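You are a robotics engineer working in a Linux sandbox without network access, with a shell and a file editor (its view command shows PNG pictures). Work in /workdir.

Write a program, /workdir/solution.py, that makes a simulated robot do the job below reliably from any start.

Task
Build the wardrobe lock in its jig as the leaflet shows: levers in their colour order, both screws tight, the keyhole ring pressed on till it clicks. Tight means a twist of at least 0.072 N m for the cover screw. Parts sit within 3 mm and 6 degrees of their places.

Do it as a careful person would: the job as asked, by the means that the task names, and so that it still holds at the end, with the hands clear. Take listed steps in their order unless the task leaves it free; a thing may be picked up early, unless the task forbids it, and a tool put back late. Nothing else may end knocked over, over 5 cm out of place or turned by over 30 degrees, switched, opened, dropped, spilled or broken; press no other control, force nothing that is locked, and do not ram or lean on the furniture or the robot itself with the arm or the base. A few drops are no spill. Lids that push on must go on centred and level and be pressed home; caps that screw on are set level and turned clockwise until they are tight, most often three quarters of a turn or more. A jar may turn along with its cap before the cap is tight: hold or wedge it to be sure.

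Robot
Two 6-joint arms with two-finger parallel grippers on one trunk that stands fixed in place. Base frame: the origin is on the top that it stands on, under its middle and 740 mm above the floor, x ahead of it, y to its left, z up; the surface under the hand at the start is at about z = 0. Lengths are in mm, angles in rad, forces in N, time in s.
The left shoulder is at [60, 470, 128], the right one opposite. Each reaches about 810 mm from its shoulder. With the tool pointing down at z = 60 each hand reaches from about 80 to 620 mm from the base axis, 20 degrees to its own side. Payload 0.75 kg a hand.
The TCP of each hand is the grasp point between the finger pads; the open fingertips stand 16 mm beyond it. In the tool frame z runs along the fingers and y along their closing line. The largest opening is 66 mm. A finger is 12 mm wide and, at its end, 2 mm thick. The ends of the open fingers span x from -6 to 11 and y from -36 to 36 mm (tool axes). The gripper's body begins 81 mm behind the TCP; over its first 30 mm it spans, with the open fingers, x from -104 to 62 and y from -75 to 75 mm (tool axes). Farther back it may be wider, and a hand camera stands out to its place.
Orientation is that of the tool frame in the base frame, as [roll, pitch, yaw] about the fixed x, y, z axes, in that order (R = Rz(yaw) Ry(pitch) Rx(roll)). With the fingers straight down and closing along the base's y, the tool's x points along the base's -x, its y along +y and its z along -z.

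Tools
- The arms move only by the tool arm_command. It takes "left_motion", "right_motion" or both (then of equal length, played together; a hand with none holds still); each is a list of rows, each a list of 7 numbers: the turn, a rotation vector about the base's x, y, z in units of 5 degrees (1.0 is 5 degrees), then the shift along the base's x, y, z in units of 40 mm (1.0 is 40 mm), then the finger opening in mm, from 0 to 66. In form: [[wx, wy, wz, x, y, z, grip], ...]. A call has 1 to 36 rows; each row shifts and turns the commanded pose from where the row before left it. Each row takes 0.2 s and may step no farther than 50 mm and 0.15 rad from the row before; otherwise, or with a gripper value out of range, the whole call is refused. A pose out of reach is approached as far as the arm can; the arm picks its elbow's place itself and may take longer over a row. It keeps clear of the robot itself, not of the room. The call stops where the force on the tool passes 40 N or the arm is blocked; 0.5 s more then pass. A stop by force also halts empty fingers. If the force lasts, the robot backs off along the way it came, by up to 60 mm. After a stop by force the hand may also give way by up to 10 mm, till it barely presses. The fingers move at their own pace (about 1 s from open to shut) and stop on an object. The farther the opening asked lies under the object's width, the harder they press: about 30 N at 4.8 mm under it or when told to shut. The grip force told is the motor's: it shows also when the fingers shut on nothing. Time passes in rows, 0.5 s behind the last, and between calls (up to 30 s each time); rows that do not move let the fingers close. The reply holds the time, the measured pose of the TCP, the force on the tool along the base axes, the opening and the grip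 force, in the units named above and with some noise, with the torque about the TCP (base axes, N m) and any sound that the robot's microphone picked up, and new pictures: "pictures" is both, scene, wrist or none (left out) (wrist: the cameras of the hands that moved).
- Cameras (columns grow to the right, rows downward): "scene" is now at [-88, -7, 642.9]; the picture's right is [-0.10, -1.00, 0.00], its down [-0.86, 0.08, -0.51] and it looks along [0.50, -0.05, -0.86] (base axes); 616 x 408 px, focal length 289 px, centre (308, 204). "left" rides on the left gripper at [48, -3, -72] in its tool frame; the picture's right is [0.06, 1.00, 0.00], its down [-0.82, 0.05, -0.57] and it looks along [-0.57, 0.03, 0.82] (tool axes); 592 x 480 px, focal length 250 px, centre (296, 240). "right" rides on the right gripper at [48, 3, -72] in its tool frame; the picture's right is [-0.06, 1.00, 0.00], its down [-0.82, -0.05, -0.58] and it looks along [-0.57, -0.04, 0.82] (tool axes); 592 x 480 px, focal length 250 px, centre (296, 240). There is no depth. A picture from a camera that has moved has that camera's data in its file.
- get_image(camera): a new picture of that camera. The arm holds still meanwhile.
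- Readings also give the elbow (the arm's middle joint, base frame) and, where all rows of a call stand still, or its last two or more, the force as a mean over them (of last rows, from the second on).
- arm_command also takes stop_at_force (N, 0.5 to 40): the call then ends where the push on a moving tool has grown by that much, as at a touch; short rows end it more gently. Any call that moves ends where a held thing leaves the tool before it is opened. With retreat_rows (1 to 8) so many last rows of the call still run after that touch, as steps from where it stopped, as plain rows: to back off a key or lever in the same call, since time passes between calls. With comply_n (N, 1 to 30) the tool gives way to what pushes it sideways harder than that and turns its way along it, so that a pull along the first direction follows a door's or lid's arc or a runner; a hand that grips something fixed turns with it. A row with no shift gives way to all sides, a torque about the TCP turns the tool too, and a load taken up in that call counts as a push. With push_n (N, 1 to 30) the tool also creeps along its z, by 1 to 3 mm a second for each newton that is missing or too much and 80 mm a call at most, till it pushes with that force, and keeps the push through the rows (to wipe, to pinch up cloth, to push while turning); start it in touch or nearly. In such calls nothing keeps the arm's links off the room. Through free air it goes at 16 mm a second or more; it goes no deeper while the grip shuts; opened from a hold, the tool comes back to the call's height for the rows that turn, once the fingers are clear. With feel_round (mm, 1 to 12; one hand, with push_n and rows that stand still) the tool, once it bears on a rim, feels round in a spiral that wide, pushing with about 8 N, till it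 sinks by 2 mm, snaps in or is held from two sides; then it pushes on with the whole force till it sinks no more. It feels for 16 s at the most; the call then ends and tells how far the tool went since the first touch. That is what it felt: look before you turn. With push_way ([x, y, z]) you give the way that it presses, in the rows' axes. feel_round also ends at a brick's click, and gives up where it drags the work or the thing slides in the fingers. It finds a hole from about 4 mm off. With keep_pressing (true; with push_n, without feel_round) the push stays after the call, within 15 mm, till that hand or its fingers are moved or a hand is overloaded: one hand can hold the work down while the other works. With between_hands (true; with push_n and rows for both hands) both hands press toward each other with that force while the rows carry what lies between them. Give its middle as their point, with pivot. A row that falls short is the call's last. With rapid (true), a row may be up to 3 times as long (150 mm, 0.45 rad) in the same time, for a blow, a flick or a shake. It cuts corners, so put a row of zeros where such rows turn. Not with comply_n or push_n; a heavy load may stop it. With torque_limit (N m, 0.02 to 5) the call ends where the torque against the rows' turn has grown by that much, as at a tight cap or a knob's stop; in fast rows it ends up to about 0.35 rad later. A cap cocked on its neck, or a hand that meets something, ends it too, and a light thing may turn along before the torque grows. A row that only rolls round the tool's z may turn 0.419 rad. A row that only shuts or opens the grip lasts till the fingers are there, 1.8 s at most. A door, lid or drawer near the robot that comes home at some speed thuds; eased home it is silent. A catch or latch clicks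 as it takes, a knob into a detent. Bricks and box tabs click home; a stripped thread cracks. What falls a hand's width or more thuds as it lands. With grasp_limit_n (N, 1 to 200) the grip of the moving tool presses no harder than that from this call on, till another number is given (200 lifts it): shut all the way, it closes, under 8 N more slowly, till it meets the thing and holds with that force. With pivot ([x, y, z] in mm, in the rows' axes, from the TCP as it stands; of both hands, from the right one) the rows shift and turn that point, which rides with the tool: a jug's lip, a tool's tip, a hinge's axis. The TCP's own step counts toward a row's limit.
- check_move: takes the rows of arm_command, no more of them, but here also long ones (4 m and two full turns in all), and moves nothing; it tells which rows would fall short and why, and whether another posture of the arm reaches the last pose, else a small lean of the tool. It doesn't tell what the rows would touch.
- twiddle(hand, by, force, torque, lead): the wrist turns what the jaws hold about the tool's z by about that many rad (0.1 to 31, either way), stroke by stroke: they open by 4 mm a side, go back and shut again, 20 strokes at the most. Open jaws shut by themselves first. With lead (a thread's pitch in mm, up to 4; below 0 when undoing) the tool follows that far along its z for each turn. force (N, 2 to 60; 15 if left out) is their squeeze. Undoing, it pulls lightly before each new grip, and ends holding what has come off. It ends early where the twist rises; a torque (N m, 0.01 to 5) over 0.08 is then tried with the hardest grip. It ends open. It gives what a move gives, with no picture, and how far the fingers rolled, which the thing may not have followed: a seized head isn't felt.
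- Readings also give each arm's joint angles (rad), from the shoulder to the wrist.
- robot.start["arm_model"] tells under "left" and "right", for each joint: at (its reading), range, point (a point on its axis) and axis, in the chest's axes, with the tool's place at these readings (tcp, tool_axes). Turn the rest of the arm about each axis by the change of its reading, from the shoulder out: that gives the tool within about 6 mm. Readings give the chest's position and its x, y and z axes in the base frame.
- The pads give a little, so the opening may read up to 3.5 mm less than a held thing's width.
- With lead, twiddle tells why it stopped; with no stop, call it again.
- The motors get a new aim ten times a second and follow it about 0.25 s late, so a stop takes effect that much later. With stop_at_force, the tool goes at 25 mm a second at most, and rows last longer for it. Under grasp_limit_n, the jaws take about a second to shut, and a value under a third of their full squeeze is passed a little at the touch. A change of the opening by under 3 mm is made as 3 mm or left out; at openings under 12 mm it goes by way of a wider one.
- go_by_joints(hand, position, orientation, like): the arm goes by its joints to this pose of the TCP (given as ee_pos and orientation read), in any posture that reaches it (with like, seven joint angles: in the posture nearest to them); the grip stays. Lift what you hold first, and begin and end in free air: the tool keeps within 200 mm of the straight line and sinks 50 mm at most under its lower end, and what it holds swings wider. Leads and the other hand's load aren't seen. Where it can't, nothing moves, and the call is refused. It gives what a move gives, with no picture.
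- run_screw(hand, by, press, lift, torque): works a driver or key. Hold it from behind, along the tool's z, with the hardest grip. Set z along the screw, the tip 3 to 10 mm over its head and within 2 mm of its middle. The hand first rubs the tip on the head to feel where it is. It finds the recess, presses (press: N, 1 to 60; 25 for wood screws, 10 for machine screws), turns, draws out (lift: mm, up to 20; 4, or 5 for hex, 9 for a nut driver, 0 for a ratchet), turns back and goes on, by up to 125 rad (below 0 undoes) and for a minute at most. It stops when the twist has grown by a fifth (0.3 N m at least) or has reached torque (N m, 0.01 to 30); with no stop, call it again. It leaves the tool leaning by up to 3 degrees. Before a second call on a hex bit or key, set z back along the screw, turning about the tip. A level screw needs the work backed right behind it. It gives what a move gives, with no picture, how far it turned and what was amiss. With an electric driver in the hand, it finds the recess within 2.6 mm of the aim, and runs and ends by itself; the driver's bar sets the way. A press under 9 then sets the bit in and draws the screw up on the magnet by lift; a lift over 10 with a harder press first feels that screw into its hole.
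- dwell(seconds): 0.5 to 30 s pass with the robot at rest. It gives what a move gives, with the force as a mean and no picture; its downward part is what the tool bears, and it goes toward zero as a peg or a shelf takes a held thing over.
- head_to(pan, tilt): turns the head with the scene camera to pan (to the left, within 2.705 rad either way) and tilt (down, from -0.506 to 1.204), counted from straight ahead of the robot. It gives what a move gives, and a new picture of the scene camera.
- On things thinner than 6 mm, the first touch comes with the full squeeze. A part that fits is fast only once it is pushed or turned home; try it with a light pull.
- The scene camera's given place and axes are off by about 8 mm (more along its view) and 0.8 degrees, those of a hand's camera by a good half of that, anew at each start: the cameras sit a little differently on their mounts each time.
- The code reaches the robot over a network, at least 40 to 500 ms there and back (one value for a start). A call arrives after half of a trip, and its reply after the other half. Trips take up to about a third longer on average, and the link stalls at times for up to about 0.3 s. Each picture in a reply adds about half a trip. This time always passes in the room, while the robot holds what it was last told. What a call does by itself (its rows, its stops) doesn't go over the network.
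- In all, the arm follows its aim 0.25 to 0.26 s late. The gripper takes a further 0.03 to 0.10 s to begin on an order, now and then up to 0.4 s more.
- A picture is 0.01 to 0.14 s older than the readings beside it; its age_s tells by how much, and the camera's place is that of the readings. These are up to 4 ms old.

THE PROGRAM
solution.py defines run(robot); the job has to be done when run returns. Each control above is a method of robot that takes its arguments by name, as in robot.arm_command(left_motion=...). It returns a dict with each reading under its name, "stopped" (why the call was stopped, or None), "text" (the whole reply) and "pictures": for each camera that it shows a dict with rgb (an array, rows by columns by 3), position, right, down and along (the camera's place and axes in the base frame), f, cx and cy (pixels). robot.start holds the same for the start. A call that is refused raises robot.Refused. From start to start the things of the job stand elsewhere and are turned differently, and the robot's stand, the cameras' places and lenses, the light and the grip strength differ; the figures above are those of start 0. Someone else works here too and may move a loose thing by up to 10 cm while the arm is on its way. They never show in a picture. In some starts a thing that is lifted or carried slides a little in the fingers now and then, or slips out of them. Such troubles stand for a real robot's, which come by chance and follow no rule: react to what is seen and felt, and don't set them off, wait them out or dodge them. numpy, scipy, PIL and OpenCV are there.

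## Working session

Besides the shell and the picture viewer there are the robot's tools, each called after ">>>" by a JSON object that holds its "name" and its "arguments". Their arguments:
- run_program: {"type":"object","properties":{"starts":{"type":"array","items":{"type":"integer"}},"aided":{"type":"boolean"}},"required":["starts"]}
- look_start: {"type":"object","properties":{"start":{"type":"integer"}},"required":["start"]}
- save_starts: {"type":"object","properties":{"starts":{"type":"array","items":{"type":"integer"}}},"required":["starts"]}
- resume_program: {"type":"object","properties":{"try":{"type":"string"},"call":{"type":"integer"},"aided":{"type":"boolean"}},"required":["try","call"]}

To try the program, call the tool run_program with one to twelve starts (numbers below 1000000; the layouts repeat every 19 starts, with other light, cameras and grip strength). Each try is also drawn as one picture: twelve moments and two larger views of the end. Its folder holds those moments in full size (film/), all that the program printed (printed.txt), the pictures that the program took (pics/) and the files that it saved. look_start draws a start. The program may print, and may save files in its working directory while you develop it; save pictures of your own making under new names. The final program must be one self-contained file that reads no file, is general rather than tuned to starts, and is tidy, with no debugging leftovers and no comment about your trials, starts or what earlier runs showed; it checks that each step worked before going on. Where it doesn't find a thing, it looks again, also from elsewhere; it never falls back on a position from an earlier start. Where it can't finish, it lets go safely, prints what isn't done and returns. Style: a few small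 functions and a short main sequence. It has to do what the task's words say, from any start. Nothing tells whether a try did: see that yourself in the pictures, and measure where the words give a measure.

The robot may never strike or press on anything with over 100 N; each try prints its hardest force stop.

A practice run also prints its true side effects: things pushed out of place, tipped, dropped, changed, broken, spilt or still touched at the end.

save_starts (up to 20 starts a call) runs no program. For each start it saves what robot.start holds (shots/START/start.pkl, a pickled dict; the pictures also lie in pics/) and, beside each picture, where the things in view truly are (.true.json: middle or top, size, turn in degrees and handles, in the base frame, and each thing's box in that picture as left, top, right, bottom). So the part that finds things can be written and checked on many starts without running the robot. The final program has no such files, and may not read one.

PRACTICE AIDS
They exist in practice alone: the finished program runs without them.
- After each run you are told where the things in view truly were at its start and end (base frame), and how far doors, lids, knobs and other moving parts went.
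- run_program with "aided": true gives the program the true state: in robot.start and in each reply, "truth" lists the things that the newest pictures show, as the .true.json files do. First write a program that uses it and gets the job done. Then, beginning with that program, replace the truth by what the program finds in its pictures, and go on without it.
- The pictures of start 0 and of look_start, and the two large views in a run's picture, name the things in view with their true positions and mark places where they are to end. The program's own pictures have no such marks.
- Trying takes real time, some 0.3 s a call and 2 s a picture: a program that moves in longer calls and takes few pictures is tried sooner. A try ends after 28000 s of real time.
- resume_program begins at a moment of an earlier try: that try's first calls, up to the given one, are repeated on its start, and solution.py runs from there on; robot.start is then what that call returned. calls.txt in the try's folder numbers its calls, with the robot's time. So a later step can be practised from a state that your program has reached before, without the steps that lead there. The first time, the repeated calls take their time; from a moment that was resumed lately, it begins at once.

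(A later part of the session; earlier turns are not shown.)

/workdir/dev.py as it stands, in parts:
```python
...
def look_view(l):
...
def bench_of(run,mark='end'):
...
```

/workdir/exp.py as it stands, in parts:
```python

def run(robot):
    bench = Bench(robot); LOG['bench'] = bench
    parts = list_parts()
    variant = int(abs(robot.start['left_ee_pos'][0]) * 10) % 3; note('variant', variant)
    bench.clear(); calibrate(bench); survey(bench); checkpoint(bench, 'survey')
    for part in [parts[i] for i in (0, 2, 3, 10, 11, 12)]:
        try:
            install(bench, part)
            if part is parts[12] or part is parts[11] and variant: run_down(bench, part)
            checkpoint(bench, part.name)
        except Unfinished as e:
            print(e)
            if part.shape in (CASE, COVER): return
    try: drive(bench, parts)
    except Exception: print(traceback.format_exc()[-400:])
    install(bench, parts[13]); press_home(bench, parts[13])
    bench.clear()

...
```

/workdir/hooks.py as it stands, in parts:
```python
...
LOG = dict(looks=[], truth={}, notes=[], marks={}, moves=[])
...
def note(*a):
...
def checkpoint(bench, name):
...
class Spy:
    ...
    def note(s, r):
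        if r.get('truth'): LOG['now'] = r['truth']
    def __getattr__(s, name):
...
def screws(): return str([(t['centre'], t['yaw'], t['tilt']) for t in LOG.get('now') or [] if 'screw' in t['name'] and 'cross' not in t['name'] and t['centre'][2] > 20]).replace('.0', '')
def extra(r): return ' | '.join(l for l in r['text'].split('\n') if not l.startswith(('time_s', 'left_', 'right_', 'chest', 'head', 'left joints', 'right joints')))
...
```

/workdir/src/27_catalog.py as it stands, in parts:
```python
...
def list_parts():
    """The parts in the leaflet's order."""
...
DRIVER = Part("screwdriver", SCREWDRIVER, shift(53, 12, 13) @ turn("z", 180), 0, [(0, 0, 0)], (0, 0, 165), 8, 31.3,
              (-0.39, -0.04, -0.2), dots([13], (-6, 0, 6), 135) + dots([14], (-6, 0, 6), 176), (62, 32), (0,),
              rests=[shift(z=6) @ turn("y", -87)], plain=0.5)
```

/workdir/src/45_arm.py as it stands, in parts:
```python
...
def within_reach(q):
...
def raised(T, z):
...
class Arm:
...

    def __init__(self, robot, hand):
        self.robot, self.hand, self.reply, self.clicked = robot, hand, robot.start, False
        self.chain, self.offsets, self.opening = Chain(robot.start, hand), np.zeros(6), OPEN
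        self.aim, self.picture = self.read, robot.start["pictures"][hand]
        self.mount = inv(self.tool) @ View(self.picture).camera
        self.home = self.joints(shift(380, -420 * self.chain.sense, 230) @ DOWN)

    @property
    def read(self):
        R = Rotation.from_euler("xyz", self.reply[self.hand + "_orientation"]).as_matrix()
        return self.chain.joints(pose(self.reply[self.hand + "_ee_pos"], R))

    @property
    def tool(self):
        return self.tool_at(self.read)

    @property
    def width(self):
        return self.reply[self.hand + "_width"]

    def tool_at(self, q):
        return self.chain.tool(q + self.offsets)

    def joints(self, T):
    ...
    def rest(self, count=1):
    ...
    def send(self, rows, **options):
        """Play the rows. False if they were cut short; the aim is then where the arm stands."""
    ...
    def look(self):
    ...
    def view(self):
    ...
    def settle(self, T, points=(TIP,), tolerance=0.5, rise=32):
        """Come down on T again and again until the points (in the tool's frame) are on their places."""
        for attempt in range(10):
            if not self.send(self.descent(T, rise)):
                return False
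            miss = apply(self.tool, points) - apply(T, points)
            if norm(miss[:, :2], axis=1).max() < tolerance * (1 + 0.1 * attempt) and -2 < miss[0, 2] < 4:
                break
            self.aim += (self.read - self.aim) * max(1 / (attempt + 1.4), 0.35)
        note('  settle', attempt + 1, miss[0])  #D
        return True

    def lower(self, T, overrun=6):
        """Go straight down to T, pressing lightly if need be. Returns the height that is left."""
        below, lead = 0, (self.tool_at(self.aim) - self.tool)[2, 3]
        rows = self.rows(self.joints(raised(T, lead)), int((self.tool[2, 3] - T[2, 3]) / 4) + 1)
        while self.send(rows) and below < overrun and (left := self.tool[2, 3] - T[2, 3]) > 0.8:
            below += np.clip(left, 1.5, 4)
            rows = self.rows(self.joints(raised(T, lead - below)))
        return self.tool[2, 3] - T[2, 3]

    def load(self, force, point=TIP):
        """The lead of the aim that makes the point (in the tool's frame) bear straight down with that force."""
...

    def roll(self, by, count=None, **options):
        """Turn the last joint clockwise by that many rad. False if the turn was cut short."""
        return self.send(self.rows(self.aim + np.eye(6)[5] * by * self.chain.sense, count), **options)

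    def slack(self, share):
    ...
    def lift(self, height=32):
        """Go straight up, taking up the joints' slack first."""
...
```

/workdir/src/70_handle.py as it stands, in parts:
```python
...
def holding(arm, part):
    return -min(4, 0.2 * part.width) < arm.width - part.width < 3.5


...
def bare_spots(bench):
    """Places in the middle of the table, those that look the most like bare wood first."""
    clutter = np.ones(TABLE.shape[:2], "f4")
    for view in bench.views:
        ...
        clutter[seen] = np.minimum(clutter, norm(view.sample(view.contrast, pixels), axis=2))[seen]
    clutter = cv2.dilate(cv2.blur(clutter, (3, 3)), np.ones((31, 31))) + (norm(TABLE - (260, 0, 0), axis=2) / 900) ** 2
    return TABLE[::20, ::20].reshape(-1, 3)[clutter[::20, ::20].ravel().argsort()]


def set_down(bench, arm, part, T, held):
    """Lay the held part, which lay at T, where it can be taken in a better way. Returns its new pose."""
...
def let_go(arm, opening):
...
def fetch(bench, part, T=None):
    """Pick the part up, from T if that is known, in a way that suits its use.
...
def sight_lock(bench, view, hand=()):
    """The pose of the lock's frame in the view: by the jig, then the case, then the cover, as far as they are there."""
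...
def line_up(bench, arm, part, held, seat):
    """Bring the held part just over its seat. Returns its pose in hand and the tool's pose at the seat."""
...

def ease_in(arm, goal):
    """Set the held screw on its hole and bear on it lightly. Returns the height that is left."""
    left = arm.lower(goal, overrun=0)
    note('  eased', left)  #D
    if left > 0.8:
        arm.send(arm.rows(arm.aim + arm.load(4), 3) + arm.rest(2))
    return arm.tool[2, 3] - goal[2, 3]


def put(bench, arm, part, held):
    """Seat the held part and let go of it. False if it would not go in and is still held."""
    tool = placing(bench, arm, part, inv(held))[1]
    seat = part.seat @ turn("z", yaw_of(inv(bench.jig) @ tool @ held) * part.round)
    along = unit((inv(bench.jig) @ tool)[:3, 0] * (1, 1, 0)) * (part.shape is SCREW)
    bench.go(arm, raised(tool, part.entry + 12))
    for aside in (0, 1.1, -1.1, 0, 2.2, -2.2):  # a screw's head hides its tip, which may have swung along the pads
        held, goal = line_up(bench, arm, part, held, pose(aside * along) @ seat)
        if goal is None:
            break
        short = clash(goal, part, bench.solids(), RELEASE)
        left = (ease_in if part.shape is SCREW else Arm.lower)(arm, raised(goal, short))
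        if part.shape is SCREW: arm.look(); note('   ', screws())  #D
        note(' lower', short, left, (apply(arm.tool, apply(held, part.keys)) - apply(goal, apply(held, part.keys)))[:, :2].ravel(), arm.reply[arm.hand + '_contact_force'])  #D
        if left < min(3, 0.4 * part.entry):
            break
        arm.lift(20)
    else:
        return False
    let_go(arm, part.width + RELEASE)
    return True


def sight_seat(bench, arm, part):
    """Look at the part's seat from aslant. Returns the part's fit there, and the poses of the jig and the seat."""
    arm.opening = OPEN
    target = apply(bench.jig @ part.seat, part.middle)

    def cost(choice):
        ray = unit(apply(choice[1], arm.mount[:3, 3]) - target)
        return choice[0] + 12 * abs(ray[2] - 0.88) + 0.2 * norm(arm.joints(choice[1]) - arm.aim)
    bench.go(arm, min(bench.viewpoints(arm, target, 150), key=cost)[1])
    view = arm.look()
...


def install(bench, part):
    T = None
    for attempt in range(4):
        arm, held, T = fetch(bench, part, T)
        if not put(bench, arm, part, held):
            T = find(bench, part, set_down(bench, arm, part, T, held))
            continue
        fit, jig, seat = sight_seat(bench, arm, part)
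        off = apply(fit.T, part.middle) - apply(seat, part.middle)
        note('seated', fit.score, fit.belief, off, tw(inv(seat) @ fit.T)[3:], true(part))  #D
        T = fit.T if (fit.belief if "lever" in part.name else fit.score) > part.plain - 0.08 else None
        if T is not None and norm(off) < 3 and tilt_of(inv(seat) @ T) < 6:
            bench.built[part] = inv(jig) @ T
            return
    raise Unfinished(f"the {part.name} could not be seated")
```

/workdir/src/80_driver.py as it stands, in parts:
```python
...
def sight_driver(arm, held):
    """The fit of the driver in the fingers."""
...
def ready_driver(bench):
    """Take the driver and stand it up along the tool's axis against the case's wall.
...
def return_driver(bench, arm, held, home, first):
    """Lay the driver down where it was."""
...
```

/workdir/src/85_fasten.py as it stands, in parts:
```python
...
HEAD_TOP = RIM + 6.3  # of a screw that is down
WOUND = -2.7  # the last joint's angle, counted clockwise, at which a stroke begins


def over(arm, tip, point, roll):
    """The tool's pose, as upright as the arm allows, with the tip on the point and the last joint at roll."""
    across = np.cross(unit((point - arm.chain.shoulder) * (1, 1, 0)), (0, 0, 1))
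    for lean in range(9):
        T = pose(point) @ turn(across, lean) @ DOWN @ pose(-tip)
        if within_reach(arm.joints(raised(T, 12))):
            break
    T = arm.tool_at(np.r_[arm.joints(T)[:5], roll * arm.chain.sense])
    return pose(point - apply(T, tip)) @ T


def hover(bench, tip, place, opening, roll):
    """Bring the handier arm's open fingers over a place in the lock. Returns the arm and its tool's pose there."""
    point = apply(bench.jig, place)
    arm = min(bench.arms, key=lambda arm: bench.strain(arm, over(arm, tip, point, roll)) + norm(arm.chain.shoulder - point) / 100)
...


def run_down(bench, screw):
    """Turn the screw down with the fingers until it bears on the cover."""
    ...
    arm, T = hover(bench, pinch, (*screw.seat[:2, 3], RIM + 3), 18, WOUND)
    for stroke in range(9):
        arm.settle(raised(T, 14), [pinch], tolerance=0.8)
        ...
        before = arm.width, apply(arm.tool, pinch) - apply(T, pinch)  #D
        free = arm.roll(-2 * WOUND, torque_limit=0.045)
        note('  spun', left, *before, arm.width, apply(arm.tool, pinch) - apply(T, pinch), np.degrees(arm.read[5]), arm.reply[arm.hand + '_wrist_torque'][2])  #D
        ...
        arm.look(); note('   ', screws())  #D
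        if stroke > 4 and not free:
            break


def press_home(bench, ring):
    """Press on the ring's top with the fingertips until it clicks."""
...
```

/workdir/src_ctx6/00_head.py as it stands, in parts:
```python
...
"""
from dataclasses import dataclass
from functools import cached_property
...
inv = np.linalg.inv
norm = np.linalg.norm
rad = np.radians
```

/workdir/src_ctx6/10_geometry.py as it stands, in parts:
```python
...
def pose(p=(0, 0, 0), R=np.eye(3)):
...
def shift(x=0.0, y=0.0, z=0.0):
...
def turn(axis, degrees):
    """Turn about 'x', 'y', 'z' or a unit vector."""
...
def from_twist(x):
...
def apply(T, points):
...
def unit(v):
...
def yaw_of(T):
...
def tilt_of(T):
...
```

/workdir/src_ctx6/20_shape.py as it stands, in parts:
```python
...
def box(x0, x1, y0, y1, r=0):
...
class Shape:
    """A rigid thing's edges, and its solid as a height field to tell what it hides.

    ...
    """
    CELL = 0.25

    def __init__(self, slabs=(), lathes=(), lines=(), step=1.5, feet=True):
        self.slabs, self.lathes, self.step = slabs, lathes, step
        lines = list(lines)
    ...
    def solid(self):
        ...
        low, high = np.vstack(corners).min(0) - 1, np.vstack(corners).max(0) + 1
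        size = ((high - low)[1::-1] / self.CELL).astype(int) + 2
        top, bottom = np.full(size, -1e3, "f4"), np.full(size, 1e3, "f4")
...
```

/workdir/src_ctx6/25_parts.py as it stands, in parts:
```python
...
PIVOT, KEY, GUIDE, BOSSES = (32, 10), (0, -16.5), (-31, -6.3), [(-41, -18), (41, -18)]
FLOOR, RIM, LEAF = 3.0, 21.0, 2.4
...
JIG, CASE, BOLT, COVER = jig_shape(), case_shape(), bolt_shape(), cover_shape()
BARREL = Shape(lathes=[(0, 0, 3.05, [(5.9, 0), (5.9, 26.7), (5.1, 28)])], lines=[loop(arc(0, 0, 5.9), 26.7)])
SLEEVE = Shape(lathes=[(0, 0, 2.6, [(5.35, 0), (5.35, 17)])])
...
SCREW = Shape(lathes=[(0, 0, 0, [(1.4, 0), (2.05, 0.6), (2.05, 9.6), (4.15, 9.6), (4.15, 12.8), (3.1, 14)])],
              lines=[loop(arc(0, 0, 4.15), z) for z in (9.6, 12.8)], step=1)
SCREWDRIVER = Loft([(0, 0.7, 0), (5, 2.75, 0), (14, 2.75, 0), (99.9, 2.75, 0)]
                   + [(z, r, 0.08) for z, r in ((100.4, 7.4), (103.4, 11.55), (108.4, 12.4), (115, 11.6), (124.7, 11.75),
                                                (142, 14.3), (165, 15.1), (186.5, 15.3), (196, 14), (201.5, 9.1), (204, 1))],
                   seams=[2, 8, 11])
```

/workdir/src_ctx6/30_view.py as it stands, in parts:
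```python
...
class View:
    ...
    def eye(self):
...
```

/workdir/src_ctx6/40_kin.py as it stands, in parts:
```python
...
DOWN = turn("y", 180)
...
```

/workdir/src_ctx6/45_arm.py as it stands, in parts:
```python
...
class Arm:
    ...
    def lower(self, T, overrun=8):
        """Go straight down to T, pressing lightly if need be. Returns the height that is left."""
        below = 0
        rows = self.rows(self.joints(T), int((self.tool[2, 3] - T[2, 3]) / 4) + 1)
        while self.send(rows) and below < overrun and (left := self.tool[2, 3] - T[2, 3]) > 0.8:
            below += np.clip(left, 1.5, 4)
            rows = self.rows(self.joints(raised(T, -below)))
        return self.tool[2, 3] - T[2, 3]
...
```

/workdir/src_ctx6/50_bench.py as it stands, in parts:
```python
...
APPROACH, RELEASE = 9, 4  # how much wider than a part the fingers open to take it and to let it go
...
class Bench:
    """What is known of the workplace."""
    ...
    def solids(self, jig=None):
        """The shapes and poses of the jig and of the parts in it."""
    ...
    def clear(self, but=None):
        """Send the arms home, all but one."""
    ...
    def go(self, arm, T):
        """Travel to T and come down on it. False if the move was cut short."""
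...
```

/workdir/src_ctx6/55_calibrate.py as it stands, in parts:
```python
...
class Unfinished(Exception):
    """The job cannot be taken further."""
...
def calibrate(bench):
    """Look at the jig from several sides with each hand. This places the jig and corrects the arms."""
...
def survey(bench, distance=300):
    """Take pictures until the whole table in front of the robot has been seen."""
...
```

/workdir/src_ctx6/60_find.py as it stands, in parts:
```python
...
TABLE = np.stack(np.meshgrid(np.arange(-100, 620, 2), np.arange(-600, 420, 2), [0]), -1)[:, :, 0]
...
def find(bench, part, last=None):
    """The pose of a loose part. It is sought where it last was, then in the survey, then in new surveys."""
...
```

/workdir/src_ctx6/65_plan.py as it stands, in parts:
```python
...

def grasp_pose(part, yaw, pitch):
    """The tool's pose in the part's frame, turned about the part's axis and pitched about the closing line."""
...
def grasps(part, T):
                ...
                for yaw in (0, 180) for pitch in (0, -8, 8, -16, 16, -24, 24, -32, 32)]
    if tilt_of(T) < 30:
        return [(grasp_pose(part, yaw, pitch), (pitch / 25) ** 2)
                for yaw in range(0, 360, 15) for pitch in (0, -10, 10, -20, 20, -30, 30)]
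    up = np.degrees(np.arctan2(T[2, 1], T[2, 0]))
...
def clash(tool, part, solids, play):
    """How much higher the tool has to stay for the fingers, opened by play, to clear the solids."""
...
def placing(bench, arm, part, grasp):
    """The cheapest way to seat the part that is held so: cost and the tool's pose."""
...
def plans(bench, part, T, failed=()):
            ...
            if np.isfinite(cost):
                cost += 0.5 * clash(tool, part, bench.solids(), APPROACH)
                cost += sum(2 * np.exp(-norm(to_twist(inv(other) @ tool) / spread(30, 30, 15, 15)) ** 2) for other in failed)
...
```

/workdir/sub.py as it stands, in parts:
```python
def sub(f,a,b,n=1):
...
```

View /workdir/v/a.png

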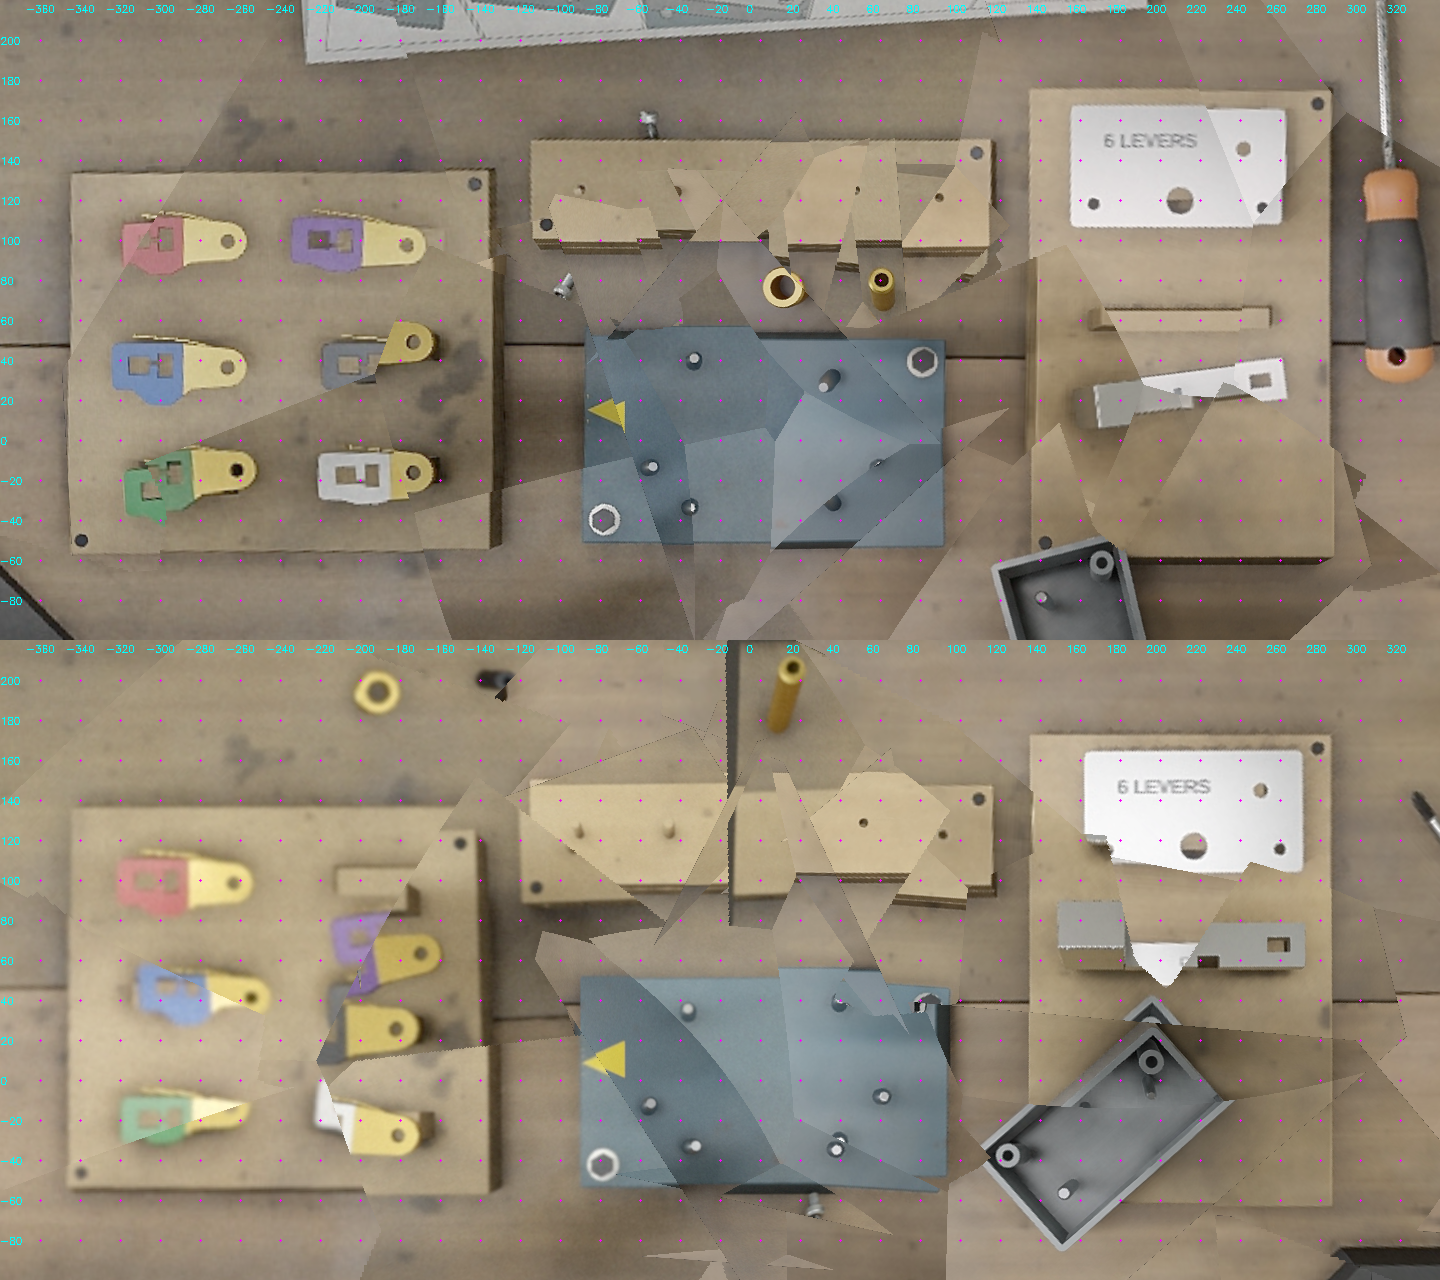

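```bash
cd /workdir && python - <<'EOF'
from sub import sub
sub('src/00_head.py','from dataclasses import dataclass','from dataclasses import dataclass, replace')
sub('src/20_shape.py','''    CELL = 0.25

    def __init__(self, slabs=(), lathes=(), lines=(), step=1.5, feet=True):
        self.slabs, self.lathes, self.step = slabs, lathes, step''','''
    def __init__(self, slabs=(), lathes=(), lines=(), step=1.5, feet=True, cell=0.25):
        self.slabs, self.lathes, self.step, self.cell = slabs, lathes, step, cell''')
sub('src/20_shape.py','self.CELL','self.cell',99)
sub('src/25_parts.py','''BARREL = Shape(''','''TRAYS = Shape([(-12, 0, box(-345, -135, -55, 136)), (-12, -2, box(-114, 114, 100, 150)), (-12, 0, box(135, 286, -60, 175))], cell=0.5)
BARREL = Shape(''')
sub('src/65_plan.py','clash(tool, part, bench.solids(), APPROACH)','clash(tool, part, bench.solids() + [(TRAYS, bench.jig)], APPROACH)')
sub('src/65_plan.py','''        return [(grasp_pose(part, yaw, pitch), (pitch / 25) ** 2)
                for yaw in range(0, 360, 15)''','''        return [(grasp_pose(part, yaw, pitch), (pitch / (8 if part.shape is SCREW else 25)) ** 2)
                for yaw in range(0, 360, 15)''')
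sub('src/70_handle.py','''    clutter = cv2.dilate(''','''    for _, _, (low, _, high, _) in TRAYS.slabs:
        at = apply(inv(bench.jig), TABLE)[..., :2]
        clutter[((at > low) & (at < high)).all(2)] = 1
    clutter = cv2.dilate(''')
sub('src/45_arm.py','''        below, lead = 0, (self.tool_at(self.aim) - self.tool)[2, 3]
        rows = self.rows(self.joints(raised(T, lead)), int(''','''        below = 0
        rows = self.rows(self.joints(T), int(''')
sub('src/45_arm.py','raised(T, lead - below)','raised(T, -below)')
sub('src/45_arm.py','''miss[0])  #D
''','''miss[0])  #D
        self.aim = self.read
''')
sub('src/45_arm.py','''    def roll(self, by, count=None, **options):
        """Turn the last joint clockwise by that many rad. False if the turn was cut short."""
        return self.send(self.rows(self.aim + np.eye(6)[5] * by * self.chain.sense, count), **options)
''','''    def rolling(self, by, point=(0, 0, 0)):
        """Rows that turn the hand clockwise by that many rad, about the line from the wrist to the point."""
        axis, count = unit(np.add(point, (0, 0, self.chain.hand))), int(abs(by) / 0.135) + 1
        step = pose(point) @ from_twist(np.r_[0, 0, 0, axis * by / count]) @ inv(pose(point))
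        return sum((self.rows(self.joints(self.tool_at(self.aim) @ step)) for _ in range(count)), [])
''')
sub('src/45_arm.py','''    def tool_at(self, q):''','''    @property
    def twist(self):
        """The torque against a clockwise turn of the hand."""
        return -self.chain.tool(self.read)[:3, 2] @ self.reply[self.hand + "_wrist_torque"]

    def tool_at(self, q):''')
s=open('src/70_handle.py').read()
a=s.index('def ease_in'); b=s.index('def sight_seat')
s=s[:a]+'''def ease_in(arm, goal):
    """Work the held screw through the cover into its boss, twisting it to and fro. Returns the height that is left."""
    left = arm.lower(raised(goal, 1.5), overrun=0)
    note('  eased', left)  #D
    if left < 1.7:
        left = arm.lower(raised(goal, -0.5), overrun=0)
        note('  eased', left)  #D
        if left > 1 and LOG.get('variant'):  #D
            arm.send(arm.rest(2), push_n=4, push_way=[0, 0, -1], feel_round=1); note('  felt', extra(arm.reply)); arm.aim = arm.read  #D
            return arm.tool[2, 3] - goal[2, 3]  #D
        for _ in range(3):
            if arm.tool[2, 3] - goal[2, 3] > 0.3:
                arm.send(arm.rows(arm.aim + arm.load(2)) + arm.rolling(0.22) + arm.rolling(-0.44) + arm.rolling(0.22))
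                note('  twisted', arm.tool[2, 3] - goal[2, 3])  #D
    return arm.tool[2, 3] - goal[2, 3]


def put(bench, arm, part, held):
    """Seat the held part and let go of it. False if it would not go in and is still held."""
    tool = placing(bench, arm, part, inv(held))[1]
    seat = part.seat @ turn("z", yaw_of(inv(bench.jig) @ tool @ held) * part.round)
    along = unit((inv(bench.jig) @ tool)[:3, 0] * (1, 1, 0)) * part.play
    bench.go(arm, raised(tool, part.entry + 12))
    reps = 3 * (part.entry == 4)  #D
    for aside in (0, 0, 1.5, -1.5, 3, -3, 0) if not reps else (0,) * 6 + (1.5, -1.5, 0, 0):
        held, goal = line_up(bench, arm, part, held, pose(aside * along) @ seat)
        if goal is None:
            break
        goal = raised(goal, short := clash(goal, part, bench.solids(), RELEASE))
        left = ease_in(arm, goal) if part.entry < 5 else arm.lower(goal, 6 * (part.shape is not SCREW))
        if part.shape is SCREW: arm.look(); note('   ', screws())  #D
        note(' lower', short, left, (apply(arm.tool, apply(held, part.keys)) - apply(goal, apply(held, part.keys)))[:, :2].ravel(), arm.reply[arm.hand + '_contact_force'])  #D
        if left < min(3, 0.3 * part.entry):
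            if (reps := reps - 1) < 0:  #D
              break
        arm.lift(20)
    else:
        return False
    let_go(arm, part.width + RELEASE)
    return True


'''+s[b:]
s=s.replace('''def install(bench, part):
    T = None
    for attempt in range(4):
        arm, held, T = fetch(bench, part, T)
        if not put(bench, arm, part, held):
            T = find(bench, part, set_down(bench, arm, part, T, held))
            continue
''','''def install(bench, part, T=None):
    """Put the part in its place and see that it sits there. Returns its pose in the jig's frame."""
    for attempt in range(4):
        if part.entry < 5:  # a screw that lies is first stood in the barrel's wider bore, to be gripped from above
            T = bench.jig @ install(bench, replace(part, seat=shift(*KEY, FLOOR + 18.4), entry=9.6, play=0.7), T)
        arm, held, T = fetch(bench, part, T)
        if not put(bench, arm, part, held):
            T = find(bench, part, set_down(bench, arm, part, T, held))
            continue
''').replace('''            bench.built[part] = inv(jig) @ T
            return
''','''            return inv(jig) @ (seat if part.shape is SCREW else T)
''').replace('> part.plain - 0.08 else None','> 0.5 else None')
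open('src/70_handle.py','w').write(s)
sub('src/70_handle.py','''    return -min(4, 0.2 * part.width) < arm.width - part.width < 3.5''','''    return -min(4, 0.2 * part.width) < arm.width - part.width < min(3.5, 0.15 * part.width)''')
sub('src/65_plan.py','''def grasp_pose(part, yaw, pitch):''','''def grasp_pose(part, yaw, pitch):''')
sub('src/65_plan.py','''    if tilt_of(T) < 30:
''','''    if tilt_of(T) < 30:
        part = replace(part, depth=1.2) if part.shape is SCREW else part
''')
s=open('src/85_fasten.py').read()
a=s.index('def over'); b=s.index('def hover')
s=s[:a]+'''def over(arm, tip, point, roll):
    """The tool's pose with the tip on the point, the wrist as straight above it as the arm allows, and the last joint at roll."""
    wrist = shift(z=-arm.chain.hand)
    reach = apply(inv(wrist), tip)
    across = np.cross(unit((point - arm.chain.shoulder) * (1, 1, 0)), (0, 0, 1))
    for lean in range(9):
        T = pose(point) @ turn(across, lean) @ DOWN @ shift(z=-norm(reach)) @ inv(wrist)
        if within_reach(arm.joints(raised(T, 12))):
            break
    T = arm.tool_at(np.r_[arm.joints(T)[:5], roll * arm.chain.sense])
    return T @ wrist @ from_twist(np.r_[0, 0, 0, np.cross(unit(reach), (0, 0, 1))]) @ inv(wrist)


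'''+s[b:]
s=s.replace('for stroke in range(9):','for _ in range(7):').replace('free = arm.roll(-2 * WOUND, torque_limit=0.045)','arm.send(arm.rolling(-2 * WOUND))').replace('''        if stroke > 4 and not free:
            break
''','').replace('WOUND = -2.7','WOUND = -2.75')
s=s.replace('def press_home','''def aim_driver(bench, arm, held, screw):
    """Bring the driver's tip just over the screw. Returns the driver's pose in hand and the tool's pose on the screw."""
    place = (*screw.seat[:2, 3], HEAD_TOP - 2)
    head = apply(bench.jig, place)
    for height, tolerance in ((12, 2), (7, 0.6)):
        arm.settle(raised(over(arm, held[:3, 3], head, WOUND), height), [held[:3, 3]], tolerance, rise=14)
        fit = sight_driver(arm, held)
        held = inv(arm.tool) @ fit.T
        head = apply(sight_lock(bench, arm.view(), [(SCREWDRIVER, fit.T)])[1], place)
        note(' tip', fit.score, held[:3, 3], fit.T[:3, 3] - head)  #D
    return held, over(arm, held[:3, 3], head, WOUND)


def stroke(arm, tip, T):
    """Bear on the screw with the driver's tip and turn step by step. True once the screw is tight."""
    arm.lower(T, overrun=3)
    arm.send(arm.rows(arm.aim + arm.load(7, tip), 3))
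    start = apply(arm.tool, tip)
    for _ in range(27):
        arm.send(arm.rolling(0.2, tip))
        note('  rolled', apply(arm.tool, tip) - apply(T, tip), arm.twist)  #D
        if norm((apply(arm.tool, tip) - start)[:2]) > 4:
            return False
        if arm.twist > 0.7 * FIRM and np.mean([arm.send(arm.rest()) * arm.twist for _ in range(5)]) > FIRM:
            return True
    return False


def tighten(bench, screws):
    """Tighten the screws with the driver, and put the driver back."""
    arm, held, origin = ready_driver(bench)
    loose = list(screws)
    for _ in range(16):
        if not loose or not holding(arm, DRIVER):
            break
        held, T = aim_driver(bench, arm, held, loose[0])
        screw = loose.pop(0)
        loose += [] if stroke(arm, held[:3, 3], T) else [screw]
        arm.send(arm.rows(np.r_[arm.aim[:5], arm.read[5] - 0.02 * arm.chain.sense]))
        arm.lift(22)
        arm.look(); note(' stroke', len(loose), globals()['screws']())  #D
    if holding(arm, DRIVER):
        return_driver(bench, arm, held, *origin)
    if loose:
        raise Unfinished(f"the {loose[0].name} is not tight")


def press_home''')
s=s.replace('''at which a stroke begins
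''','''at which a stroke begins
FIRM = 0.18  # N m at the wrist: what the screws need, the wrist's own friction and a margin
''')
open('src/85_fasten.py','w').write(s)
sub('hooks.py',"if r.get('truth'): LOG['now'] = r['truth']","if r.get('pictures') and 'truth' in r: LOG['now'] = r['truth']")
open('exp.py','w').write('''

def run(robot):
    bench = Bench(robot); LOG['bench'] = bench
    parts = list_parts()
    LOG['variant'] = int(abs(robot.start['left_ee_pos'][0]) * 10) % 3 == 1; note('variant', LOG['variant'])
    bench.clear(); calibrate(bench); survey(bench); checkpoint(bench, 'survey')
    for part in [parts[i] for i in (0, 2, 10, 11, 12)]:
        if part is parts[11]: survey(bench)
        bench.built[part] = install(bench, part)
        if part.shape is SCREW: run_down(bench, part)
        checkpoint(bench, part.name)
    tighten(bench, parts[11:13])
    bench.clear()
''')
EOF
./build.sh exp.py hooks.py; python - <<'EOF'
from dev import *
b,L,P=bench_of('042_start4'); arm=b.arms[0]
tip=np.array([-10,3,168.]); pt=apply(b.jig,(41,-18,25))
T=over(arm,tip,pt,WOUND); print(apply(T,tip)-pt, arm.joints(T)); arm.aim=arm.joints(T)
r=arm.rolling(5.4,tip); print(len(r),arm.aim,apply(arm.tool_at(arm.aim),tip)-pt, np.abs(np.array(r)).max(0))
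print(len(arm.rolling(-.2,tip)), len(arm.rolling(-5.2)))
b.views=[look_view(L['looks'][i]) for i in L['end']['views']]; print(bare_spots(b)[:6])
EOF
```

```text
1675 solution.py
[-0. -0.  0.] [ 1.29  0.39  1.11 -0.    1.62 -2.75]
41 [1.29 0.39 1.11 0.02 1.63 2.65] [-0. -0.  0.] [ 0.01  0.02  1.51  0.02  0.02  0.   66.  ]
2 39
[[100  80   0]
 [100 -40   0]
 [100 120   0]
 [100 -80   0]
 [100   0   0]
 [100  40   0]]
```

>>> {"name": "run_program", "arguments": {"starts": [3,4,7,15,18,10], "aided": true}}

```text
start 3: the program ran to its end; ended at 786 s after 276 calls; force stops 0; side effects: none; picture: runs/043_start3/film.png
truly, at the start (base frame, mm): lock case middle [214.0, -266.0, 27.0], turned 90.0 degrees; lock bolt middle [313.0, -239.0, 31.0], turned -90.0 degrees; guide sleeve middle [155.0, 87.0, 9.0], turned 66.0 degrees; key barrel middle [328.0, 73.0, 14.0], turned 80.0 degrees; red lock lever middle [352.0, 250.0, 23.0], turned -90.0 degrees; white lock lever middle [233.0, 178.0, 23.0], turned -93.0 degrees; blue lock lever middle [293.0, 250.0, 23.0], turned -89.0 degrees; purple lock lever middle [352.0, 158.0, 23.0], turned -90.0 degrees; green lock lever middle [230.0, 258.0, 23.0], turned -90.0 degrees; black lock lever middle [295.0, 169.0, 23.0], turned -89.0 degrees; lock cover middle [388.0, -247.0, 23.0], turned -90.0 degrees; cover screw middle [462.0, -295.0, 4.0], turned -47.0 degrees; keyhole ring middle [442.0, -14.0, 4.0], turned 49.0 degrees; lock leaflet middle [582.0, -30.0, 133.0], turned -90.0 degrees; cross screwdriver middle [378.0, -397.0, 15.0], turned 26.0 degrees; new spring middle [243.0, 510.0, 20.0], turned -90.0 degrees
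truly, at the end (base frame, mm): lock case middle [252.0, -29.0, 27.0], turned -90.0 degrees; lock bolt middle [313.0, -239.0, 31.0], turned -90.0 degrees; guide sleeve middle [155.0, 87.0, 9.0], turned 66.0 degrees; key barrel middle [236.0, -29.0, 29.0], turned 126.0 degrees; red lock lever middle [352.0, 250.0, 23.0], turned -90.0 degrees; white lock lever middle [233.0, 178.0, 23.0], turned -93.0 degrees; blue lock lever middle [293.0, 250.0, 23.0], turned -89.0 degrees; purple lock lever middle [352.0, 158.0, 23.0], turned -90.0 degrees; green lock lever middle [230.0, 258.0, 23.0], turned -90.0 degrees; black lock lever middle [295.0, 169.0, 23.0], turned -89.0 degrees; lock cover middle [361.0, -190.0, 20.0], turned -96.0 degrees; cover screw middle [462.0, -295.0, 4.0], turned -47.0 degrees; cover screw middle [236.0, -31.0, 40.0], turned -27.0 degrees; keyhole ring middle [442.0, -14.0, 4.0], turned 49.0 degrees; new spring middle [243.0, 510.0, 20.0], turned -90.0 degrees; bridge plate middle [283.0, 690.0, 92.0], turned -90.0 degrees
, line 1420, in install
    T = bench.jig @ install(bench, replace(part, seat=shift(*KEY, FLOOR + 18.4), entry=9.6, play=0.7), T)
                    ~~~~~~~^^^^^^^^^^^^^^^^^^^^^^^^^^^^^^^^^^^^^^^^^^^^^^^^^^^^^^^^^^^^^^^^^^^^^^^^^^^^^^
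  File "solution.py", line 1431, in install
    raise Unfinished(f"the {part.name} could not be seated")
<run_path>.Unfinished: the first screw could not be seated

cpu 91 looks 85 calls 276

start 4: the program ran to its end; ended at 2237 s after 919 calls; force stops 0; side effects: none; picture: runs/043_start4/film.png
truly, at the start (base frame, mm): lock case middle [90.0, -142.0, 21.0], turned 14.0 degrees; lock bolt middle [227.0, -188.0, 21.0], turned -83.0 degrees; guide sleeve middle [73.0, 222.0, 9.0], turned 141.0 degrees; key barrel middle [276.0, -42.0, 14.0], turned 150.0 degrees; red lock lever middle [301.0, 308.0, 23.0], turned -90.0 degrees; white lock lever middle [182.0, 208.0, 23.0], turned -90.0 degrees; blue lock lever middle [240.0, 308.0, 23.0], turned -90.0 degrees; purple lock lever middle [301.0, 223.0, 23.0], turned -92.0 degrees; green lock lever middle [182.0, 302.0, 23.0], turned -86.0 degrees; black lock lever middle [241.0, 208.0, 23.0], turned -90.0 degrees; lock cover middle [338.0, -190.0, 23.0], turned -90.0 degrees; cover screw middle [360.0, 75.0, 4.0], turned -166.0 degrees; cover screw middle [282.0, 120.0, 4.0], turned -22.0 degrees; keyhole ring middle [280.0, 11.0, 4.0], turned -79.0 degrees; lock leaflet middle [503.0, 42.0, 133.0], turned -86.0 degrees; cross screwdriver middle [336.0, -294.0, 15.0], turned 3.0 degrees
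truly, at the end (base frame, mm): lock case middle [203.0, 20.0, 27.0], turned -89.0 degrees; lock bolt middle [227.0, -188.0, 21.0], turned -83.0 degrees; guide sleeve middle [73.0, 222.0, 9.0], turned 141.0 degrees; key barrel middle [187.0, 20.0, 29.0], turned 154.0 degrees; red lock lever middle [301.0, 308.0, 23.0], turned -90.0 degrees; white lock lever middle [182.0, 208.0, 23.0], turned -90.0 degrees; blue lock lever middle [240.0, 308.0, 23.0], turned -90.0 degrees; purple lock lever middle [301.0, 223.0, 23.0], turned -92.0 degrees; green lock lever middle [182.0, 302.0, 23.0], turned -86.0 degrees; black lock lever middle [241.0, 208.0, 23.0], turned -90.0 degrees; lock cover middle [203.0, 20.0, 34.0], turned -89.0 degrees; cover screw middle [188.0, 60.0, 39.0], turned 4.0 degrees; cover screw middle [179.0, 80.0, 19.0], turned -1.0 degrees; keyhole ring middle [280.0, 11.0, 4.0], turned -79.0 degrees; lock leaflet middle [503.0, 42.0, 133.0], turned -86.0 degrees; new spring middle [193.0, 560.0, 20.0], turned -90.0 degrees
                    ~~~~~~~^^^^^^^^^^^^^^^^^^^^^^^^^^^^^^^^^^^^^^^^^^^^^^^^^^^^^^^^^^^^^^^^^^^^^^^^^^^^^^
  File "solution.py", line 1421, in install
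    arm, held, T = fetch(bench, part, T)
                   ~~~~~^^^^^^^^^^^^^^^^
  File "solution.py", line 1312, in fetch
    raise Unfinished(f"the {part.name} could not be picked up")
<run_path>.Unfinished: the first screw could not be picked up

cpu 188 looks 237 calls 919

start 7: the program ran to its end; ended at 1598 s after 751 calls; force stops 0; side effects: none; picture: runs/043_start7/film.png
truly, at the start (base frame, mm): lock case middle [156.0, -214.0, 22.0], turned -3.0 degrees; lock bolt middle [313.0, -239.0, 31.0], turned -90.0 degrees; guide sleeve middle [103.0, -35.0, 9.0], turned 35.0 degrees; key barrel middle [165.0, 74.0, 14.0], turned -16.0 degrees; red lock lever middle [354.0, 255.0, 23.0], turned -85.0 degrees; white lock lever middle [231.0, 178.0, 23.0], turned -84.0 degrees; blue lock lever middle [296.0, 244.0, 23.0], turned -89.0 degrees; purple lock lever middle [352.0, 158.0, 23.0], turned -90.0 degrees; green lock lever middle [235.0, 265.0, 23.0], turned -94.0 degrees; black lock lever middle [291.0, 158.0, 23.0], turned -90.0 degrees; lock cover middle [391.0, -237.0, 23.0], turned -87.0 degrees; keyhole ring middle [444.0, -69.0, 4.0], turned 67.0 degrees; lock leaflet middle [582.0, -30.0, 133.0], turned -90.0 degrees; new spring middle [243.0, 510.0, 20.0], turned -90.0 degrees; cross screwdriver middle [353.0, -401.0, 15.0], turned 30.0 degrees
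truly, at the end (base frame, mm): lock case middle [253.0, -29.0, 27.0], turned -90.0 degrees; lock bolt middle [313.0, -239.0, 31.0], turned -90.0 degrees; guide sleeve middle [103.0, -35.0, 9.0], turned 35.0 degrees; key barrel middle [236.0, -29.0, 29.0], turned -11.0 degrees; red lock lever middle [354.0, 255.0, 23.0], turned -85.0 degrees; white lock lever middle [231.0, 178.0, 23.0], turned -84.0 degrees; blue lock lever middle [296.0, 244.0, 23.0], turned -89.0 degrees; purple lock lever middle [352.0, 158.0, 23.0], turned -90.0 degrees; green lock lever middle [235.0, 265.0, 23.0], turned -94.0 degrees; black lock lever middle [291.0, 158.0, 23.0], turned -90.0 degrees; lock cover middle [253.0, -29.0, 34.0], turned -91.0 degrees; cover screw middle [138.0, 45.0, 4.0], turned 154.0 degrees; cover screw middle [237.0, -29.0, 40.0], turned 87.0 degrees; keyhole ring middle [444.0, -69.0, 4.0], turned 67.0 degrees; new spring middle [243.0, 510.0, 20.0], turned -90.0 degrees; bridge plate middle [283.0, 690.0, 92.0], turned -90.0 degrees
, line 1420, in install
    T = bench.jig @ install(bench, replace(part, seat=shift(*KEY, FLOOR + 18.4), entry=9.6, play=0.7), T)
                    ~~~~~~~^^^^^^^^^^^^^^^^^^^^^^^^^^^^^^^^^^^^^^^^^^^^^^^^^^^^^^^^^^^^^^^^^^^^^^^^^^^^^^
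  File "solution.py", line 1431, in install
    raise Unfinished(f"the {part.name} could not be seated")
<run_path>.Unfinished: the first screw could not be seated

cpu 190 looks 223 calls 751

start 15: the program ran to its end; ended at 862 s after 220 calls; force stops 0; side effects: none; picture: runs/043_start15/film.png
truly, at the start (base frame, mm): lock case middle [389.0, -1.0, 24.0], turned -133.0 degrees; lock bolt middle [275.0, -194.0, 21.0], turned -86.0 degrees; guide sleeve middle [452.0, 325.0, 9.0], turned -7.0 degrees; key barrel middle [158.0, -8.0, 14.0], turned -51.0 degrees; red lock lever middle [350.0, 291.0, 23.0], turned -89.0 degrees; white lock lever middle [232.0, 208.0, 23.0], turned -90.0 degrees; blue lock lever middle [290.0, 308.0, 23.0], turned -90.0 degrees; purple lock lever middle [334.0, 209.0, 13.0], turned -88.0 degrees; green lock lever middle [236.0, 293.0, 23.0], turned -90.0 degrees; black lock lever middle [290.0, 227.0, 23.0], turned -87.0 degrees; lock cover middle [388.0, -192.0, 23.0], turned -96.0 degrees; cover screw middle [432.0, 150.0, 4.0], turned 0.0 degrees; keyhole ring middle [181.0, 79.0, 4.0], turned 70.0 degrees; lock leaflet middle [575.0, -27.0, 133.0], turned -88.0 degrees; new spring middle [243.0, 560.0, 20.0], turned -90.0 degrees; cross screwdriver middle [334.0, -354.0, 15.0], turned -5.0 degrees
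truly, at the end (base frame, mm): lock case middle [316.0, 9.0, 25.0], turned -91.0 degrees; lock bolt middle [275.0, -194.0, 21.0], turned -86.0 degrees; key barrel middle [158.0, -8.0, 14.0], turned -51.0 degrees; red lock lever middle [350.0, 291.0, 23.0], turned -89.0 degrees; white lock lever middle [232.0, 208.0, 23.0], turned -90.0 degrees; blue lock lever middle [290.0, 308.0, 23.0], turned -90.0 degrees; purple lock lever middle [334.0, 209.0, 13.0], turned -88.0 degrees; green lock lever middle [236.0, 293.0, 23.0], turned -90.0 degrees; black lock lever middle [290.0, 227.0, 23.0], turned -87.0 degrees; lock cover middle [388.0, -192.0, 23.0], turned -96.0 degrees; keyhole ring middle [181.0, 79.0, 4.0], turned 70.0 degrees; lock leaflet middle [575.0, -27.0, 133.0], turned -88.0 degrees; new spring middle [243.0, 560.0, 20.0], turned -90.0 degrees; latch tongue middle [293.0, 740.0, 87.0], turned -90.0 degrees; bridge plate middle [283.0, 740.0, 92.0], turned -90.0 degrees; cross screwdriver middle [334.0, -354.0, 15.0], turned -5.0 degrees

  File "solution.py", line 1421, in install
    arm, held, T = fetch(bench, part, T)
                   ~~~~~^^^^^^^^^^^^^^^^
  File "solution.py", line 1300, in fetch
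    T = find(bench, part, T) if attempt or T is None else T
        ~~~~^^^^^^^^^^^^^^^^
  File "solution.py", line 1154, in find
    raise Unfinished(f"the {part.name} was not found")
<run_path>.Unfinished: the case was not found

cpu 246 looks 86 calls 220

start 18: the program ran to its end; ended at 675 s after 262 calls; force stops 0; side effects: none; picture: runs/043_start18/film.png
truly, at the start (base frame, mm): lock case middle [164.0, -149.0, 22.0], turned -109.0 degrees; lock bolt middle [313.0, -189.0, 31.0], turned -90.0 degrees; guide sleeve middle [254.0, 139.0, 9.0], turned -161.0 degrees; key barrel middle [140.0, 49.0, 14.0], turned 104.0 degrees; red lock lever middle [354.0, 314.0, 23.0], turned -86.0 degrees; white lock lever middle [234.0, 220.0, 23.0], turned -92.0 degrees; blue lock lever middle [290.0, 308.0, 23.0], turned -90.0 degrees; purple lock lever middle [352.0, 208.0, 23.0], turned -90.0 degrees; green lock lever middle [230.0, 308.0, 23.0], turned -90.0 degrees; black lock lever middle [292.0, 204.0, 23.0], turned -86.0 degrees; lock cover middle [396.0, -187.0, 23.0], turned -93.0 degrees; cover screw middle [336.0, 53.0, 4.0], turned -155.0 degrees; keyhole ring middle [75.0, 188.0, 4.0], turned 0.0 degrees; lock leaflet middle [547.0, -15.0, 133.0], turned -91.0 degrees; new spring middle [243.0, 560.0, 20.0], turned -90.0 degrees; cross screwdriver middle [254.0, -358.0, 15.0], turned 23.0 degrees
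truly, at the end (base frame, mm): lock case middle [253.0, 20.0, 27.0], turned -89.0 degrees; lock bolt middle [313.0, -189.0, 31.0], turned -90.0 degrees; key barrel middle [236.0, 20.0, 29.0], turned 119.0 degrees; red lock lever middle [354.0, 314.0, 23.0], turned -86.0 degrees; white lock lever middle [234.0, 220.0, 23.0], turned -92.0 degrees; blue lock lever middle [290.0, 308.0, 23.0], turned -90.0 degrees; purple lock lever middle [352.0, 208.0, 23.0], turned -90.0 degrees; green lock lever middle [230.0, 308.0, 23.0], turned -90.0 degrees; black lock lever middle [292.0, 204.0, 23.0], turned -86.0 degrees; lock cover middle [313.0, 6.0, 12.0], turned -90.0 degrees; cover screw middle [88.0, -1.0, 4.0], turned -171.0 degrees; cover screw middle [345.0, 51.0, 4.0], turned -79.0 degrees; keyhole ring middle [75.0, 188.0, 4.0], turned 0.0 degrees; lock leaflet middle [547.0, -15.0, 133.0], turned -91.0 degrees; cross screwdriver middle [254.0, -358.0, 15.0], turned 23.0 degrees
                    ~~~~~~~^^^^^^^^^^^^^^^^^^^^^^^^^^^^^^^^^^^^^^^^^^^^^^^^^^^^^^^^^^^^^^^^^^^^^^^^^^^^^^
  File "solution.py", line 1421, in install
    arm, held, T = fetch(bench, part, T)
                   ~~~~~^^^^^^^^^^^^^^^^
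  File "solution.py", line 1312, in fetch
    raise Unfinished(f"the {part.name} could not be picked up")
<run_path>.Unfinished: the first screw could not be picked up

cpu 90 looks 74 calls 262

start 10: the program ran to its end; ended at 765 s after 294 calls; force stops 7, the hardest at 51 N; side effects: none; picture: runs/043_start10/film.png
truly, at the start (base frame, mm): lock case middle [198.0, 108.0, 15.0], turned 48.0 degrees; lock bolt middle [363.0, -189.0, 31.0], turned -90.0 degrees; key barrel middle [478.0, 18.0, 14.0], turned 48.0 degrees; red lock lever middle [403.0, 315.0, 23.0], turned -96.0 degrees; white lock lever middle [282.0, 208.0, 23.0], turned -90.0 degrees; blue lock lever middle [350.0, 311.0, 23.0], turned -90.0 degrees; purple lock lever middle [402.0, 208.0, 23.0], turned -90.0 degrees; green lock lever middle [279.0, 298.0, 23.0], turned -91.0 degrees; black lock lever middle [342.0, 217.0, 23.0], turned -88.0 degrees; lock cover middle [438.0, -190.0, 23.0], turned -90.0 degrees; cover screw middle [230.0, 237.0, 4.0], turned -126.0 degrees; cover screw middle [368.0, 106.0, 4.0], turned -79.0 degrees; keyhole ring middle [178.0, 7.0, 4.0], turned -106.0 degrees; lock leaflet middle [632.0, 20.0, 133.0], turned -90.0 degrees; new spring middle [293.0, 560.0, 20.0], turned -90.0 degrees; cross screwdriver middle [468.0, -328.0, 15.0], turned -6.0 degrees
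truly, at the end (base frame, mm): lock case middle [303.0, 20.0, 27.0], turned -90.0 degrees; lock bolt middle [363.0, -189.0, 31.0], turned -90.0 degrees; white lock lever middle [282.0, 208.0, 23.0], turned -90.0 degrees; blue lock lever middle [350.0, 311.0, 23.0], turned -90.0 degrees; purple lock lever middle [402.0, 208.0, 23.0], turned -90.0 degrees; green lock lever middle [279.0, 298.0, 23.0], turned -91.0 degrees; black lock lever middle [342.0, 217.0, 23.0], turned -88.0 degrees; lock cover middle [303.0, 20.0, 34.0], turned -90.0 degrees; cover screw middle [233.0, 234.0, 4.0], turned -60.0 degrees; keyhole ring middle [178.0, 7.0, 4.0], turned -106.0 degrees; cross screwdriver middle [468.0, -328.0, 15.0], turned -6.0 degrees; new spring middle [293.0, 560.0, 20.0], turned -90.0 degrees; lock leaflet middle [632.0, 20.0, 133.0], turned -90.0 degrees
                    ~~~~~~~^^^^^^^^^^^^^^^^^^^^^^^^^^^^^^^^^^^^^^^^^^^^^^^^^^^^^^^^^^^^^^^^^^^^^^^^^^^^^^
  File "solution.py", line 1421, in install
    arm, held, T = fetch(bench, part, T)
                   ~~~~~^^^^^^^^^^^^^^^^
  File "solution.py", line 1312, in fetch
    raise Unfinished(f"the {part.name} could not be picked up")
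<run_path>.Unfinished: the first screw could not be picked up

cpu 99 looks 85 calls 294
```

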